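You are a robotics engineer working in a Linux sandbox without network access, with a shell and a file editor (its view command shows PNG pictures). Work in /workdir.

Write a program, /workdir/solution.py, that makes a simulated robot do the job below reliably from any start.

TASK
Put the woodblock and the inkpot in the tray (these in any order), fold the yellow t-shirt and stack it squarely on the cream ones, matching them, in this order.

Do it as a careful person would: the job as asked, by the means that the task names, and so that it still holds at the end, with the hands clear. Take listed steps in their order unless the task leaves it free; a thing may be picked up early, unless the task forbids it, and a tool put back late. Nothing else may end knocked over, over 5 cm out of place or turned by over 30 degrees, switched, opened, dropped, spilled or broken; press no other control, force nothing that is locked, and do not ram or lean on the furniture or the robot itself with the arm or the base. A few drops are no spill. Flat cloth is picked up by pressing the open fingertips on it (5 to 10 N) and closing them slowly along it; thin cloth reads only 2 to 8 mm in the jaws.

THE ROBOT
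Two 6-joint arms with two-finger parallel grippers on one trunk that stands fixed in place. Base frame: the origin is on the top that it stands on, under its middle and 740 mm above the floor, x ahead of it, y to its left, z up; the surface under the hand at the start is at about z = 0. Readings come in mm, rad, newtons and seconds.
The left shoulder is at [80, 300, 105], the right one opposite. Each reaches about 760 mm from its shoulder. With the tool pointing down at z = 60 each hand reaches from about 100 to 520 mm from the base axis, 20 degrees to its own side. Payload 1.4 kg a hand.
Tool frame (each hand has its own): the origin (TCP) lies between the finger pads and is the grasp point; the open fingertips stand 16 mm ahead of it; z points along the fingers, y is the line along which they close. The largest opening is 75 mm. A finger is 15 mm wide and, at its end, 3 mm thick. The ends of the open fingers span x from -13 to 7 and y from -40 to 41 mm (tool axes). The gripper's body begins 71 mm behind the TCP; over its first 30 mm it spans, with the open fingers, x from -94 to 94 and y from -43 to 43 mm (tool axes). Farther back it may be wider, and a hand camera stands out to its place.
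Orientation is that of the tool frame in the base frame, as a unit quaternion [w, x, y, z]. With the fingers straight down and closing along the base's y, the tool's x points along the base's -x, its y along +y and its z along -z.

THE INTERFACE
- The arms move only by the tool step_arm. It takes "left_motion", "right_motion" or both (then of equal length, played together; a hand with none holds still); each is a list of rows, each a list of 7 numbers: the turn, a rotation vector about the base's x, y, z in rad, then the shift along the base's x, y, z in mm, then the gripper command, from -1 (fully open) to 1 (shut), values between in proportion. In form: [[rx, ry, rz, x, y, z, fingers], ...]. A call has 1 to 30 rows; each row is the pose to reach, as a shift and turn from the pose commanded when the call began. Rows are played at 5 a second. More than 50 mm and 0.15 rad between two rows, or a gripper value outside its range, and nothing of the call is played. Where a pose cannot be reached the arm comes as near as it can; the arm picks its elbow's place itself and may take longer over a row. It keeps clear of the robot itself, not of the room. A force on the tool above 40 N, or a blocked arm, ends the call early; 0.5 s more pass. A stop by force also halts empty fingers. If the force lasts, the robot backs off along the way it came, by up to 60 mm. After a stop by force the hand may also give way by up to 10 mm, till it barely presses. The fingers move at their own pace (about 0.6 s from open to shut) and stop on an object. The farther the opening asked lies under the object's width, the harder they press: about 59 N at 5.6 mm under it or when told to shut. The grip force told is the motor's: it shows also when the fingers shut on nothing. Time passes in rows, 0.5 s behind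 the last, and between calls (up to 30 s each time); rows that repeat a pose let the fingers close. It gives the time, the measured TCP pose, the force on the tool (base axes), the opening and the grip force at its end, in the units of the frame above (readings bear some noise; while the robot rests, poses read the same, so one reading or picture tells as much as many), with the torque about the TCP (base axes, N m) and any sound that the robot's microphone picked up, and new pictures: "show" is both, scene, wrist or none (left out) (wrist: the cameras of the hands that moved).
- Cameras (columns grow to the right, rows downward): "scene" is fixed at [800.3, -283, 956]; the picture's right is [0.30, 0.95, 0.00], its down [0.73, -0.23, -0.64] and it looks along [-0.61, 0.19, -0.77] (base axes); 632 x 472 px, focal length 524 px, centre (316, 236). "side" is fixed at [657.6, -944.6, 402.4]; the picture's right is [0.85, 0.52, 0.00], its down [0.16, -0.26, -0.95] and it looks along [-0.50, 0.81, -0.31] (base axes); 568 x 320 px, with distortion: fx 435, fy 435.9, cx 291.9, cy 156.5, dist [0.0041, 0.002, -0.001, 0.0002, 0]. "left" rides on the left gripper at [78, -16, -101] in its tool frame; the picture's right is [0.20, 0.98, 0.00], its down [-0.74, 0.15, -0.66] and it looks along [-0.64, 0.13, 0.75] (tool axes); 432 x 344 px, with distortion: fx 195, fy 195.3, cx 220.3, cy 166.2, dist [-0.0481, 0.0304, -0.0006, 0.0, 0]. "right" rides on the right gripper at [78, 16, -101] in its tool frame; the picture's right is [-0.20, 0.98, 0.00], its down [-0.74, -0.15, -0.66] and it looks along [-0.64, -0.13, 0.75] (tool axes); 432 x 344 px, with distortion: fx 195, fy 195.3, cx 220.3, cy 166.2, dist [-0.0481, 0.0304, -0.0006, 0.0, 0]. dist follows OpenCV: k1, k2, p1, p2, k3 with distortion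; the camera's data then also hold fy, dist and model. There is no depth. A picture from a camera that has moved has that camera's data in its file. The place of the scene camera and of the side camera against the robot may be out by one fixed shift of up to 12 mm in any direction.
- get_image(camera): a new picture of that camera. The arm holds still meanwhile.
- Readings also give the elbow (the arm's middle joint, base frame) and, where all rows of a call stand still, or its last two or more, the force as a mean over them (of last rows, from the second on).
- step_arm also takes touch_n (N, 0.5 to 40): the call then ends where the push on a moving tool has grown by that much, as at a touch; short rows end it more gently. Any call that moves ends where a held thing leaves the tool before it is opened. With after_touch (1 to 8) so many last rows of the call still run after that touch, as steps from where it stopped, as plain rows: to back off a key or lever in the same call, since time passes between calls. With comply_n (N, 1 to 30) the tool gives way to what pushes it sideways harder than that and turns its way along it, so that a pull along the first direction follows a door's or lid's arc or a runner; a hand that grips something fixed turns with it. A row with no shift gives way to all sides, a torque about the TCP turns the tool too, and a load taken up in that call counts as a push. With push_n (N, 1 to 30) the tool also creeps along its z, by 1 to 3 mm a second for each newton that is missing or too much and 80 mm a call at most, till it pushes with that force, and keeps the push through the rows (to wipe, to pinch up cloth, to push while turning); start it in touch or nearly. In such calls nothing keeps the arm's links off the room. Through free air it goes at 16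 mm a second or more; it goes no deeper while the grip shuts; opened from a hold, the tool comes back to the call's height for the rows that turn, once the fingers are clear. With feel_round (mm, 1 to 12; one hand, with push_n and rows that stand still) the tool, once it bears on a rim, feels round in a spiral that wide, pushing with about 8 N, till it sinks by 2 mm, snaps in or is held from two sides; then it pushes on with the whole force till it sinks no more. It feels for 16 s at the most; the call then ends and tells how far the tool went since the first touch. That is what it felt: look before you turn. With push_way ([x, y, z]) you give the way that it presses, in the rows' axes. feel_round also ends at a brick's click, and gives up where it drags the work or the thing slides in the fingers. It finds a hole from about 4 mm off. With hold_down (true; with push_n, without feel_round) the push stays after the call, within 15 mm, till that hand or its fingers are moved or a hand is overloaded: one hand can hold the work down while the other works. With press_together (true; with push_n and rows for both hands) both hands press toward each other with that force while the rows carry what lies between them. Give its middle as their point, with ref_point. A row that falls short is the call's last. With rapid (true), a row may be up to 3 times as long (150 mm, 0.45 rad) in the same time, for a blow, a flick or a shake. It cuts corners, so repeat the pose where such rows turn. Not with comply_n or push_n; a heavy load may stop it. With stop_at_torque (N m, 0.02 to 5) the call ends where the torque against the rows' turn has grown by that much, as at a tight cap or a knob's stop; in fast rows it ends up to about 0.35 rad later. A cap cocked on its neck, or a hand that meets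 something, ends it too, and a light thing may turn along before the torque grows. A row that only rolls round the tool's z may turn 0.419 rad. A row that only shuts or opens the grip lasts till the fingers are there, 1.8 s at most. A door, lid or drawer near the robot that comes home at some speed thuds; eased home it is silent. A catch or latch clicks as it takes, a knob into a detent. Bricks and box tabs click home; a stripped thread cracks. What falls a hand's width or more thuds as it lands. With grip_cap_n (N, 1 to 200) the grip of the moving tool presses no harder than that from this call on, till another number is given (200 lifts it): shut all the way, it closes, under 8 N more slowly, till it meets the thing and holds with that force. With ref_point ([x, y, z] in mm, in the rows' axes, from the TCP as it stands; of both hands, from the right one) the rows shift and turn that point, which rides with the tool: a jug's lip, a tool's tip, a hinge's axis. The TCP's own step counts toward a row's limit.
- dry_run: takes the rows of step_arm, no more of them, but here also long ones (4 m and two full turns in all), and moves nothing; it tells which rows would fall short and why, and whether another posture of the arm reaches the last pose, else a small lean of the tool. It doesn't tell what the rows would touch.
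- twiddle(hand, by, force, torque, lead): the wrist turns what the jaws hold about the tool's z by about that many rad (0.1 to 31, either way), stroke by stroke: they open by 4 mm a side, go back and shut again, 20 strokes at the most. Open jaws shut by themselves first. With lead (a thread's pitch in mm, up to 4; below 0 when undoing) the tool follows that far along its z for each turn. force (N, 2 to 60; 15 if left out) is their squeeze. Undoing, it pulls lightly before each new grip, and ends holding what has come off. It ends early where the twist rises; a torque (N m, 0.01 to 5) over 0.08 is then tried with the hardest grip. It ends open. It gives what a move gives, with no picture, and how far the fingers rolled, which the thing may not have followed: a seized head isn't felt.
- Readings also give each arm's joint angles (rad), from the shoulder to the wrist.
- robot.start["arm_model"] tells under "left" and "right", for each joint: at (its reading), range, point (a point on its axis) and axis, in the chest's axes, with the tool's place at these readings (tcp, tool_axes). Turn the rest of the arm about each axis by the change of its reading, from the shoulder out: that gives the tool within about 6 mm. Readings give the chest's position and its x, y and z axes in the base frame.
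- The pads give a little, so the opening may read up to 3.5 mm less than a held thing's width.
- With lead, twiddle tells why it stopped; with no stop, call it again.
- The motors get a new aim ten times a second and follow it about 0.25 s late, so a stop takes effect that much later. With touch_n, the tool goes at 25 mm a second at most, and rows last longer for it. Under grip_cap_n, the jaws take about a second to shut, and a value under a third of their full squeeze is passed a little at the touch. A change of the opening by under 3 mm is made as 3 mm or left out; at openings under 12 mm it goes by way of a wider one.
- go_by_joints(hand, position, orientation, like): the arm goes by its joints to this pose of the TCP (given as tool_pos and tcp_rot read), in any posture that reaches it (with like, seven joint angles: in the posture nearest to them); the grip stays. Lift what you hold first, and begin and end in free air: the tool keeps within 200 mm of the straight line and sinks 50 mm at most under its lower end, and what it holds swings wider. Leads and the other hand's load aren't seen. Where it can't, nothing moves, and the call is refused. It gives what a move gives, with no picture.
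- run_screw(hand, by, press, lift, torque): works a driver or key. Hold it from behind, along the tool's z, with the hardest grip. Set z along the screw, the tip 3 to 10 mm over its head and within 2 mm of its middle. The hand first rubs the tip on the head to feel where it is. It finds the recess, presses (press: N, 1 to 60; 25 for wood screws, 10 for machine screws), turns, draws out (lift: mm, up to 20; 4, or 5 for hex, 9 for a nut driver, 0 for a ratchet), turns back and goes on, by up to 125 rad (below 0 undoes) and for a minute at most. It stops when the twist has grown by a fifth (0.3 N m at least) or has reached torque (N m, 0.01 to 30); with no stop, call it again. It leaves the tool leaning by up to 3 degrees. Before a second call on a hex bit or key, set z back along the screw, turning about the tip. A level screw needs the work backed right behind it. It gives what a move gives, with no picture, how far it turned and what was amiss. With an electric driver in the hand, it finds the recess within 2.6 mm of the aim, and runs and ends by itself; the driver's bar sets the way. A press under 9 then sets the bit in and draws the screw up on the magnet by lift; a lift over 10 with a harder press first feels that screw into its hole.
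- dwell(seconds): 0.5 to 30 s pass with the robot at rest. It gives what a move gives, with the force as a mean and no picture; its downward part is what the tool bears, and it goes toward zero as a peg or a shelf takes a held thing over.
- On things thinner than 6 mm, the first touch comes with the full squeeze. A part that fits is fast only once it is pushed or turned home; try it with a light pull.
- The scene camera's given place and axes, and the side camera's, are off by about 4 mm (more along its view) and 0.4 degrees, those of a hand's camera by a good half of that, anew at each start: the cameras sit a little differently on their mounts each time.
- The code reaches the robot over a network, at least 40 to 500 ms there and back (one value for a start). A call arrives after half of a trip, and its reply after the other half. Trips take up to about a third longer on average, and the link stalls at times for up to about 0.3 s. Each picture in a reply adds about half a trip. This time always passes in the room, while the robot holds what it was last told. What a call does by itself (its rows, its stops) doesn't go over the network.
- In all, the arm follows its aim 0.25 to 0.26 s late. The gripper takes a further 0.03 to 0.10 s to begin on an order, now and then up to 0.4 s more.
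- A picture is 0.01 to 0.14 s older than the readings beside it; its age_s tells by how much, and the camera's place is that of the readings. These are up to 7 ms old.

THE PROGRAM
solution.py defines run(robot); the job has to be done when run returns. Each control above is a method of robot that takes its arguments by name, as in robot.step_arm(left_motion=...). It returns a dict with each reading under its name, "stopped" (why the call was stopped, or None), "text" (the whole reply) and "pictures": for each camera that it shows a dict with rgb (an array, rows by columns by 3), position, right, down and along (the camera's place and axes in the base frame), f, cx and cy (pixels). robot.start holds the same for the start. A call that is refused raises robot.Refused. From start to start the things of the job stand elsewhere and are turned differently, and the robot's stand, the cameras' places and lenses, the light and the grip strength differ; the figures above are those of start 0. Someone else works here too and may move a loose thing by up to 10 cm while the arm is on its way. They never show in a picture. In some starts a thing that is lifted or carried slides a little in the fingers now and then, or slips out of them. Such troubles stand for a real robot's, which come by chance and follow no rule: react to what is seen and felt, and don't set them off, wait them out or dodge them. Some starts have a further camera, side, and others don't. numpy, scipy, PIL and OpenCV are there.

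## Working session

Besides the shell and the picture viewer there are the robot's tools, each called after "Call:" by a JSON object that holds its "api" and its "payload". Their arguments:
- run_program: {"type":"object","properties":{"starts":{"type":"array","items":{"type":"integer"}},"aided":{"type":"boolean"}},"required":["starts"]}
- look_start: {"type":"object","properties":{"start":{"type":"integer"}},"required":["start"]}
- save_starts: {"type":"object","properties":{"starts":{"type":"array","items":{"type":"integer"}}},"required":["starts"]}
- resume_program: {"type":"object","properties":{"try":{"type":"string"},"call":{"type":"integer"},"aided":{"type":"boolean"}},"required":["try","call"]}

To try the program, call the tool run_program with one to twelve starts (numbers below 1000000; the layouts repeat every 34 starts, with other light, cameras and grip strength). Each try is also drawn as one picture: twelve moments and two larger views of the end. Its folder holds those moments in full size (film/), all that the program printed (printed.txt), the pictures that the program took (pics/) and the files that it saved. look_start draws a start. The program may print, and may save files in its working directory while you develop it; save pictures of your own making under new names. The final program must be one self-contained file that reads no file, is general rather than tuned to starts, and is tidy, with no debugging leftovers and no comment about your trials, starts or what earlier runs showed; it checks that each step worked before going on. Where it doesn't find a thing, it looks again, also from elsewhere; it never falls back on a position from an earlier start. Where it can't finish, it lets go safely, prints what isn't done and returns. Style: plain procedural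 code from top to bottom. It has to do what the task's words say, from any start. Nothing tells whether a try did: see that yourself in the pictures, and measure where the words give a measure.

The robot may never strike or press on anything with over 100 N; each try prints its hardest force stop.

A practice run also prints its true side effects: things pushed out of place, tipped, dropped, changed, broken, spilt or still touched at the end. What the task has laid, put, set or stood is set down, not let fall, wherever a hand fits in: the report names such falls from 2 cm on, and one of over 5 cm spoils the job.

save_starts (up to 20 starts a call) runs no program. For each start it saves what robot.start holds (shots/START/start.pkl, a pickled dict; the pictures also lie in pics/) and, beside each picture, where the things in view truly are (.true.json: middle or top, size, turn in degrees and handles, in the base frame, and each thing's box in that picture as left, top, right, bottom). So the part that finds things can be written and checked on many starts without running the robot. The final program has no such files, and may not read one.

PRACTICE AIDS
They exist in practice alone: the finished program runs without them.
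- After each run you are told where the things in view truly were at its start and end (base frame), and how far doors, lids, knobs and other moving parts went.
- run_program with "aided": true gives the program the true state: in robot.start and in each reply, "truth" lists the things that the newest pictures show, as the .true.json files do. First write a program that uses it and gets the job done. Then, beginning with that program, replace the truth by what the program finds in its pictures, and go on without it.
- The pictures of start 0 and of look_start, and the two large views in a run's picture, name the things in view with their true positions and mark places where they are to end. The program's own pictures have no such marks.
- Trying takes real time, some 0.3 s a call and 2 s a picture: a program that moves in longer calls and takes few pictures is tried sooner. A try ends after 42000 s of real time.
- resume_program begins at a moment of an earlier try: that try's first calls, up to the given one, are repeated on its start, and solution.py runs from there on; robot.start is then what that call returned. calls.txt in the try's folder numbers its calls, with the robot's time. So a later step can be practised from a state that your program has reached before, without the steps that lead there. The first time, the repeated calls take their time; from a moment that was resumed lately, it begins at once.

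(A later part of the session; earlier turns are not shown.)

View /workdir/pics/m.png

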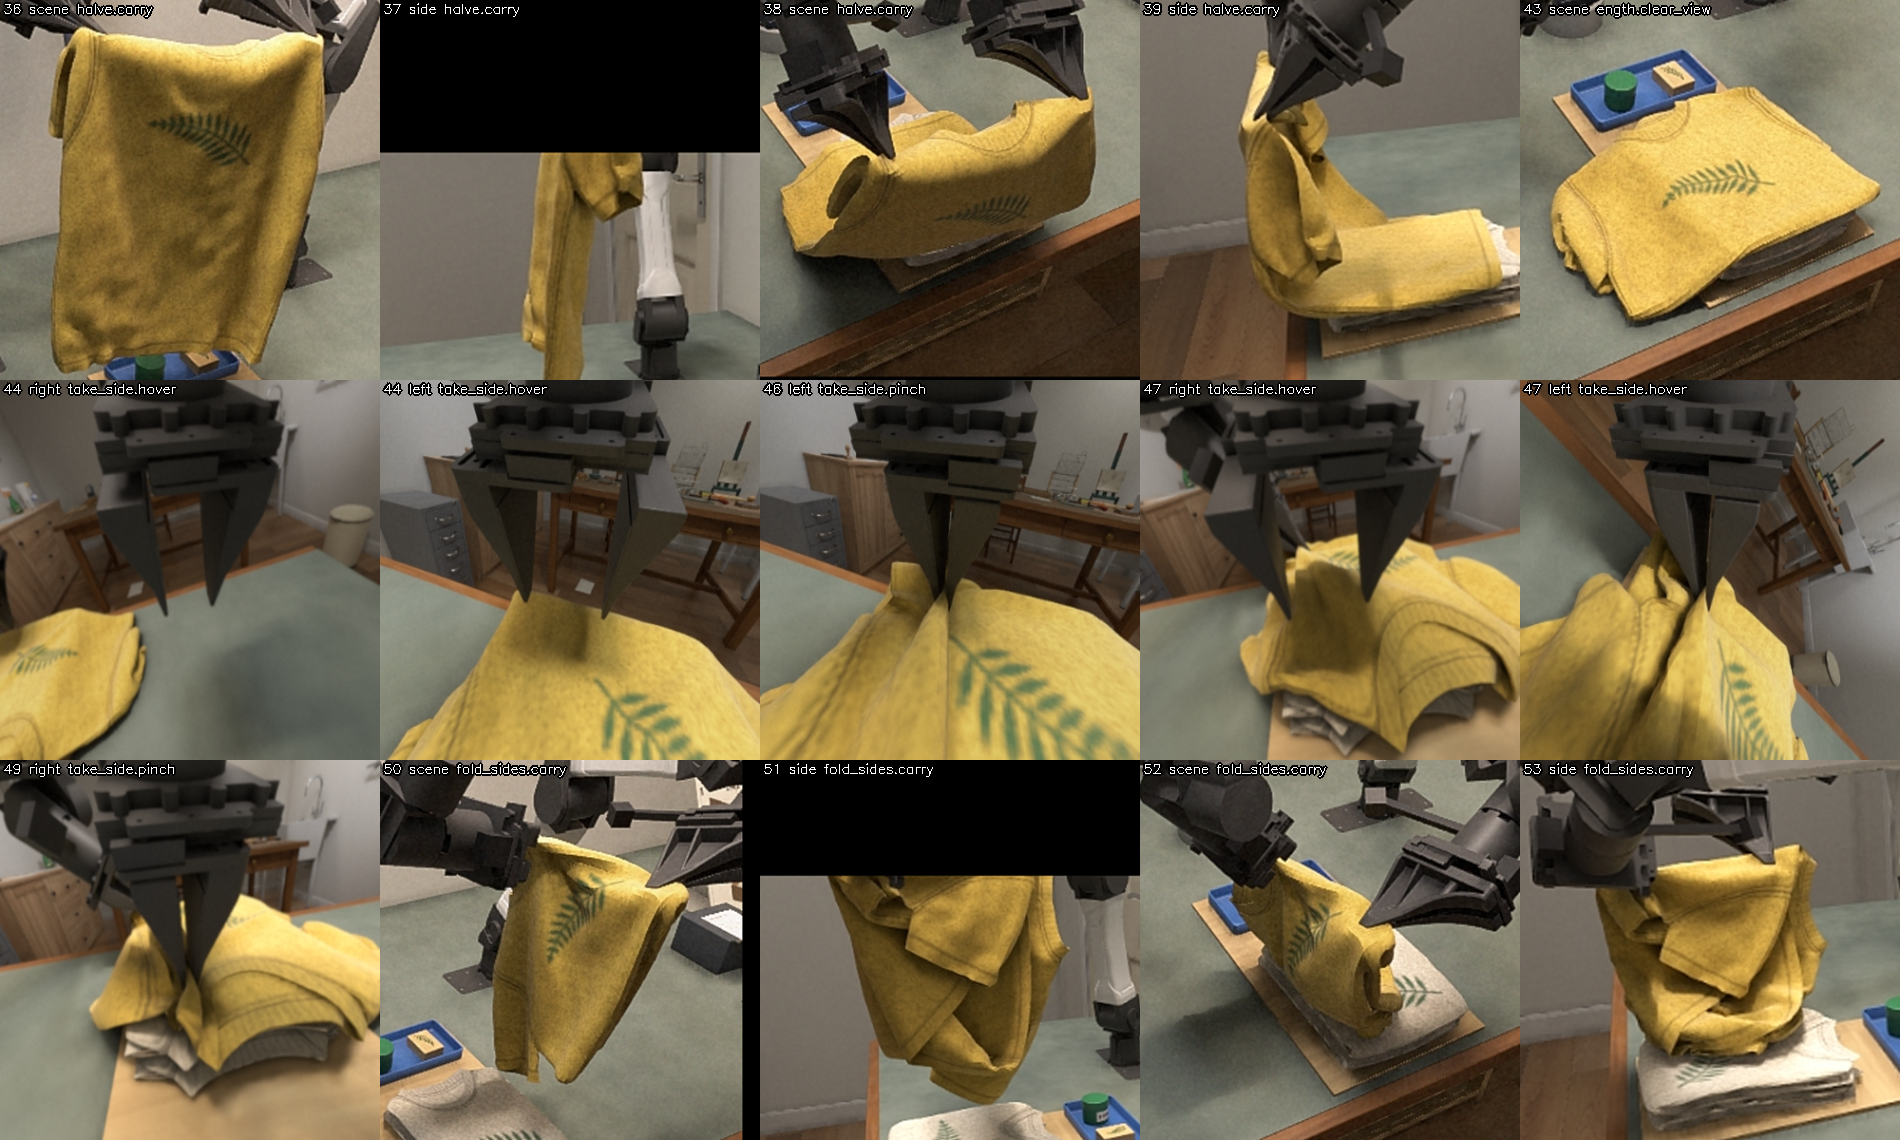

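```bash
cd /workdir; wc -l src/*.py; ls dev | head -150
```

```text
  308 src/a_arms.py
  259 src/b_eyes.py
  158 src/c_hands.py
  100 src/d_things.py
  242 src/e_shirt.py
  140 src/f_run.py
 1207 total
all.py
b.sh
b_eyes006.py
bench.txt
bs.py
build.sh
chk.sh
cloth.py
ctx.py
fake.py
fin.py
gaps.py
jit.py
kin.py
lab.py
lib0.py
lib1.py
lint.py
mont.py
moved.py
notes.py
p1.py
p13.py
p14.py
p16.py
p17.py
p19.py
p2.py
p_probe006.py
pair.sh
piles.py
probe006.py
r.sh
replay.py
sheet.py
sim.py
spy.py
src008
src010
src011
src012
src014
src015
src016
src017
src020
src021
strip.py
sub.py
t1.py
t10.py
t11.py
t12.py
t13.py
t14.py
t15.py
t16.py
t17.py
t18.py
t19.py
t2.py
t20.py
t21.py
t22.py
t23.py
t24.py
t25.py
t26.py
t27.py
t28.py
t29.py
t3.py
t30.py
t31.py
t32.py
t33.py
t34.py
t35.py
t36.py
t37.py
t38.py
t39.py
t4.py
t40.py
t41.py
t42.py
t43.py
t44.py
t5.py
t6.py
t7.py
t8.py
t9.py
two.sh
util.py
var.py
var_sight.py
wall.py
wr.py
```

```bash
cd /workdir; cat src/e_shirt.py
```

```text
# ---------------------------------------------------------------- the shirt

# From the shirt's middle: where its shoulders are held (and how far inside its edge), and the line of the left fold.
SHOULDERS, INSET, FOLD_LINE = {"left": 111.0, "right": -128.0}, 5.0, 87.0
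# The halved shirt: its length, how far from its ends the hands take it, and how far to the pile's right it lies.
LENGTH, FROM_END, SHIFT = 228.0, {"left": 27.0, "right": 79.0}, 42.0
# The hands' way that halves the shirt: how far beyond the collar's place, how high above the pile, what share
# of HEM_LAG the right hand stays behind, and what share of HEM_SLANT both keep to the left.
HALVING = [(70, 420, 1, 1), (170, 370, 1, 0.7), (258, 307, 1, 0.2), (266, 228, 0.3, 0), (256, 217, 0.3, 0)]
HEM_LAG, HEM_SLANT = 45.0, 35.0
# The hands' way that folds the sides: how far left of the pile's middle, how high above it, and the left one's lag.
FOLDING = [(60, 372, 16), (40, 295, 16), (-106, 162, 8), (-101, 154, 8), (61, 28, 0), (71, 12, 0)]
LAST_HOLD = FOLDING[-1][0]
# The heading along which the cuff that is taken sticks out of the heap.
SLEEVE_HEADING = 108.0


def see_shirt(frame, length, width, z):
    """A map of the shirt, which is expected in or near this rectangle."""
    for camera in views(frame, length, width, z):
        shirt = shirt_map(camera, z)
        if (shirt > 0).sum() > 1000:
            return shirt
    raise Trouble("the shirt is nowhere to be seen")


def find_cuff():
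    """The end of the heap's sleeve that lies toward the left arm."""
    heap = GRID[shirt_map(now["overview"], 20) > 0]
    if len(heap) < 1000:
        heap = GRID[see_shirt(BASE["right"] + [240, -150, 0], 400, 600, 20) > 0]
    return end_of(see_shirt((*heap.mean(0), 0), 300, 340, 3), SLEEVE_HEADING, 32)


def take_cuff():
    """Pinches the middle of that sleeve's cuff with the right hand. Returns where."""
    for _ in range(3):
        expected = find_cuff()
        yaw = min(15, radial("right", expected) + 80)
        leans = hover({"right": expected}, {"right": [(yaw, 0)]}, 0, 34)
        corner = end_of(shirt_map(look("right"), 3), SLEEVE_HEADING, 32, expected)
        if corner is not None and np.linalg.norm(corner - expected) < 45:
            cuff = corner + 20 * unit(SLEEVE_HEADING + 97)
            pinch({"right": cuff}, 0, leans, 34, (1.5, 9), 8, {"right": [-8 * unit(SLEEVE_HEADING)] * 2})
            return cuff
    raise Trouble("the sleeve is not to be seen")


def drag_out(pile):
    """Drags the heap by its sleeve till it lies beside the pile, which draws the collar and the shoulders out.

    Returns the frame in which the collar is to be expected.
    """
    cuff, yaw = take_cuff(), here("right")[3]
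    # A heap near the robot is first drawn outward, so that the right hand finds room at its shoulder.
    outward = max(270 - cuff[0], 0)
    beside_pile = min(placed(pile, -70, -62)[1], max(cuff[1] + 290, -40))
    end = np.array([372 + 0.27 * outward, max(beside_pile, cuff[1] + 220)])
    first = cuff + 60 * unit(95 if cuff[0] > 230 or cuff[1] > -300 else 50)
    second = (335 + 0.66 * outward, max(first[1] + 30, end[1] - 178 - 0.15 * outward))
    # The sleeve stays taut as it comes down, so that its cuff does not fall on the shoulder.
    low, last_leg = 16 + np.clip(in_frame(pile, end)[1] + 180, 0, PILE_TOP), unit(58)
    spots = [(*first, 190), (*second, 145), (*(end - 80 * last_leg), 128), (*(end - 28 * last_leg), low + 40),
             (*end, low)]
    # On its way the hand turns as far as its wrist allows, which takes the twist out of the sleeve.
    way = [(*cuff, 190, yaw)] + [(*spot, min(radial("right", spot) + 108, yaw + 170)) for spot in spots]
    aside = [here("left"), here("left"), (290, max(end[1] + 270, 220), 170, 0)]
    carry({"right": way, "left": aside}, 250, leans=upright("right", way[-1]))
    let_go(["right"], 40)
    return np.array([*end, 0]) - [150, 175, 6] + outward * np.array([-0.25, 0.25, -0.14])


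def see_collar(guess):
    """The frame of the collar, which is expected near guess."""
    for camera in views((*placed(guess, 70, 0), guess[2]), 240, 460, 4):
        misfit, collar = find_collar(shirt_map(camera, 4), guess, np.array([50, 50, 22]), (-128, 128), 12)
        now.setdefault("notes", []).append(("collar1", misfit, collar, guess))  # dev
        if misfit < 6:
            return collar
    raise Trouble("the collar is not to be seen")


def shoulder_point(collar, across):
    """A point just inside the shirt's upper edge, so far from its middle, and the heading from the edge inward."""
    inward = collar[2] - np.sign(across) * 25
    return placed(collar, np.interp(abs(across), EDGE_ACROSS, EDGE_BELOW), across) + INSET * unit(inward), inward


def aim_at_shoulder(hand, collar):
    """Where to pinch a shoulder, as the hand that hovers over it sees it."""
    shirt = shirt_map(look(hand), 4) * (np.linalg.norm(GRID - tip_of(hand)[:2], axis=-1) < 125)
    closer = find_collar(shirt, collar, np.array([17, 17, 5]), (-125, 125), 4.5)[1]
    now.setdefault("notes", []).append(("collar2", 0, in_frame(collar, closer)))  # dev
    return inside_edge(shirt, *shoulder_point(closer, SHOULDERS[hand]), INSET, 20)


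def halving_way(hand, target, taut):
    """A hand's waypoints from where the shirt hangs to where its collar lies at target; taut parts the hands."""
    # The hem hangs narrower than it is, and its right part touches down later, beside the pile.
    outward, lag = (1, 0) if hand == "left" else (-1, HEM_LAG)
    below, across = shoulder_point((0, 0, 0), SHOULDERS[hand])[0] + [0, outward * taut]
    first = max(10 - lag, reach(target - [0, 0, 90], hand, -across - HEM_SLANT, 225))
    path = [(first, HEM_SLANT, 495 - below), (first, HEM_SLANT, 440 - below)]
    path += [(max(along - behind * lag, first + 45), slant * HEM_SLANT, height - below)
             for along, height, behind, slant in HALVING]
    path += [(below + 18, 0, 28), (below, 0, 8)]
    return [(*placed(target, along, across + aside), PILE_TOP + height) for along, aside, height in path]


def take_shoulders(collar, target):
    """Pinches both shoulders, with yaws that also serve for laying the shirt down with its collar at target."""
    points, yaws, nudges = {}, {}, {}
    for hand, across in SHOULDERS.items():
        points[hand], inward = shoulder_point(collar, across)
        hanging, *_, end = halving_way(hand, target, 0)
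        yaws[hand] = []
        for yaw, cost in yaws_for(hand, points[hand], inward + 10 * (hand == "left"), 25):
            later = yaw + target[2] - collar[2]
            strain = arm_shape(hand, np.array(hanging), attitude(later, LEANS[:, None], SWAYS))[0].min()
            yaws[hand].append((yaw, cost + max(strain - 1, 0) / 2 + grip_options(hand, end, [(later, 0)])[0][0]))
        to_neck = unit(heading_of(collar[:2] - points[hand]))
        nudges[hand] = (5 * to_neck + 7 * unit(inward), 8 * to_neck - 4 * unit(inward))
    leans = hover(points, yaws, 0, 60)
    pinch({hand: aim_at_shoulder(hand, collar) for hand in HANDS}, 0, leans, 28, (1.1, 3.6), 8, nudges)


def halve(target):
    """Hangs the shirt from its shoulders and lays it down, its collar at target and its lower half under its chest.

    Returns the frame in which the collar has been laid.
    """
    line = tip_of("left") - tip_of("right")
    places = {hand: shoulder_point((0, 0, 0), across)[0] for hand, across in SHOULDERS.items()}
    between = places["left"] - places["right"]
    taut = (np.linalg.norm(line[:2]) - np.linalg.norm(between)) / 2 + 2
    ways = {}
    for hand in HANDS:
        yaw = here(hand)[3] + target[2] + heading_of(between) - heading_of(line)
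        path = [(*spot, yaw) for spot in halving_way(hand, target, taut)]
        ways[hand] = [tip_of(hand) + [0, 0, 90], (370, tip_of(hand)[1], 440), (340, path[0][1], path[0][2])] + path
    leans = best_grips({hand: grip_options(hand, way[-2][:3], [(way[-2][3], 0)]) for hand, way in ways.items()})[2]
    carry({hand: ways[hand][:4] for hand in HANDS}, 300, wait=3)
    carry({hand: ways[hand][4:-3] for hand in HANDS}, 200, wait=1)
    carry({hand: ways[hand][-3:-1] for hand in HANDS}, 200, leans=leans)
    carry({hand: ways[hand][-1:] for hand in HANDS}, 100, leans=leans)
    heading = heading_of(tip_of("left") - tip_of("right")) - heading_of(between)
    collar = np.mean([placed((*tip_of(hand)[:2], heading), *-places[hand]) for hand in HANDS], 0)
    let_go(HANDS, 34)
    return np.append(collar, heading)


def halved_length(collar):
    """How far from its collar the halved shirt's fold lies."""
    shirt = see_shirt((*placed(collar, LENGTH / 2, 0), collar[2]), 280, 360, PILE_TOP + 10)
    lengths = [320 - edge_along(shirt, placed(collar, 320, across), collar[2] + 180, 200) for across in (0, 60, 90)]
    now.setdefault("notes", []).append(("lengths", lengths, collar))  # dev
    length = np.nanmedian(lengths + [LENGTH])
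    if abs(length - LENGTH) > 65:
        raise Trouble("the shirt has not come to lie in half")
    return length


def take_side(collar, length, offsets):
    """Pinches the halved shirt through all its layers on the line of its left fold. Returns the frame of its middle."""
    ends = []
    for hand, end, inward, inset, least in (("left", length, -1, 27, 3.0), ("right", 0, 1, 52, 3.8)):
        point = placed(collar, end + inward * FROM_END[hand], FOLD_LINE + offsets[hand])
        leans = hover({hand: point}, {hand: yaws_for(hand, point, collar[2] + 90, 15)}, PILE_TOP, 60, right=18)
        closer = inside_edge(shirt_map(look(hand), PILE_TOP + 10), point, collar[2] + 90 - 90 * inward, inset, 22)
        now.setdefault("notes", []).append(("aim", hand, in_frame(collar, point), in_frame(collar, closer)))  # dev
        point += 0.8 * (closer - point)
        pinch({hand: point}, PILE_TOP, leans, 60, (least, 60), 10, {hand: [12 * inward * unit(collar[2])] * 2})
        ends.append(in_frame(collar, point)[0] - inward * FROM_END[hand])
    return np.array([*placed(collar, np.mean(ends), 0), collar[2]])


def fold_sides(middle, pile, offsets):
    """Hangs the halved shirt from the line of its left fold and lays it on the pile, both sides under its middle."""
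    ways = {}
    # The end without the sleeve touches down later, so its hand stays behind the other.
    for hand, taut, lags in (("left", 2, True), ("right", -8, False)):
        along, held = in_frame(middle, tip_of(hand))
        spots = [(*placed(middle, along, held - aside), height) for aside, height in ((20, 100), (50, 300))]
        spots += [(*placed(pile, along + taut, across + lag * lags + offsets[hand]), height)
                  for across, height, lag in FOLDING]
        ways[hand] = [(x, y, PILE_TOP + height, here(hand)[3] + pile[2] - middle[2]) for x, y, height in spots]
    # The right hand ends upright; the left one makes room.
    leans = upright("right", ways["right"][-1])
    carry({hand: ways[hand][:3] for hand in HANDS}, 250, wait=5)
    carry({hand: ways[hand][3:5] for hand in HANDS}, 200, wait=1)
    carry({hand: ways[hand][5:7] for hand in HANDS}, 200, leans=leans)
    carry({hand: ways[hand][7:] for hand in HANDS}, 100, leans=leans)
    let_go(HANDS, 24)


def pat(pile):
    """Presses the loops of the folds flat, all round the stack."""
    spots = [placed(pile, *spot) for spot in ((-50, 68), (20, 68), (84, 68), (84, 0), (84, -68), (20, -68), (-50, -68))]
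    for hand in HANDS:
        mine = [spot for spot in spots if (hand == "left") == (np.linalg.norm(spot - BASE["left"][:2]) < 530)]
        if mine:
            hover({hand: mine[0]}, {hand: [(radial(hand, mine[0]), 0)]}, PILE_TOP + 30, 30)
            move({hand: [(*spot, PILE_TOP + height, radial(hand, spot))
                         for spot in mine for height in (66, 8, 8, 8, 66, 66)]}, 350)


def flaws(pile):
    """What is seen to be wrong with the folded shirt's outline, in words; empty if it is neat."""
    camera = clear_view(pile, 330, 300, PILE_TOP + 6)
    shirt = np.minimum(shirt_map(camera, PILE_TOP + 6), shirt_map(camera, PILE_TOP + 20))
    points = in_frame(pile, GRID[shirt > 0])
    if len(points) < 2000:
        return ["it is not seen on the pile"]
    low, high = np.percentile(points, [0.1, 99.9], axis=0)
    size = np.array([PILE_LENGTH, PILE_WIDTH])
    fill = cv2.contourArea(cv2.convexHull(points.astype(np.float32))) / np.prod(high - low)
    now.setdefault("notes", []).append(("outline", low, high, fill * 100))  # dev
    checks = {"its size is not that of the pile": abs(high - low - size).max() > 25,
              "its edges are not those of the pile": max(abs(low + size / 2).max(), abs(high - size / 2).max()) > 25,
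              "it is not square": fill < 0.84}
    return [words for words, wrong in checks.items() if wrong]


def sight_pile(pile):
    """Each hand looks at the pile's corner where it will lay the shirt.

    Returns how far the scene camera is out, and how far to the left of that each hand has to aim.
    """
    errors = {}
    for hand, along in (("left", 80), ("right", -60)):
        point = placed(pile, along, LAST_HOLD)
        yaws = yaws_for(hand, point, pile[2] + 90, 15)
        if grip_options(hand, (*point, PILE_TOP + 18), yaws)[0][0] < 2:
            hover({hand: point}, {hand: yaws}, PILE_TOP - 18, 75)
            error = in_frame(pile, pile_beside(hand, pile))
            now.setdefault("notes", []).append(("sight", hand, error, pile.copy()))  # dev
            errors |= {hand: error} if np.linalg.norm(error) < 42 else {}
    mean = 0.9 * np.mean(list(errors.values()) or [[0, 0]], 0)
    offsets = {hand: 0.9 * errors[hand][1] - mean[1] if hand in errors else 0.0 for hand in HANDS}
    return np.append(placed(pile, *mean) - pile[:2], 0), offsets
```

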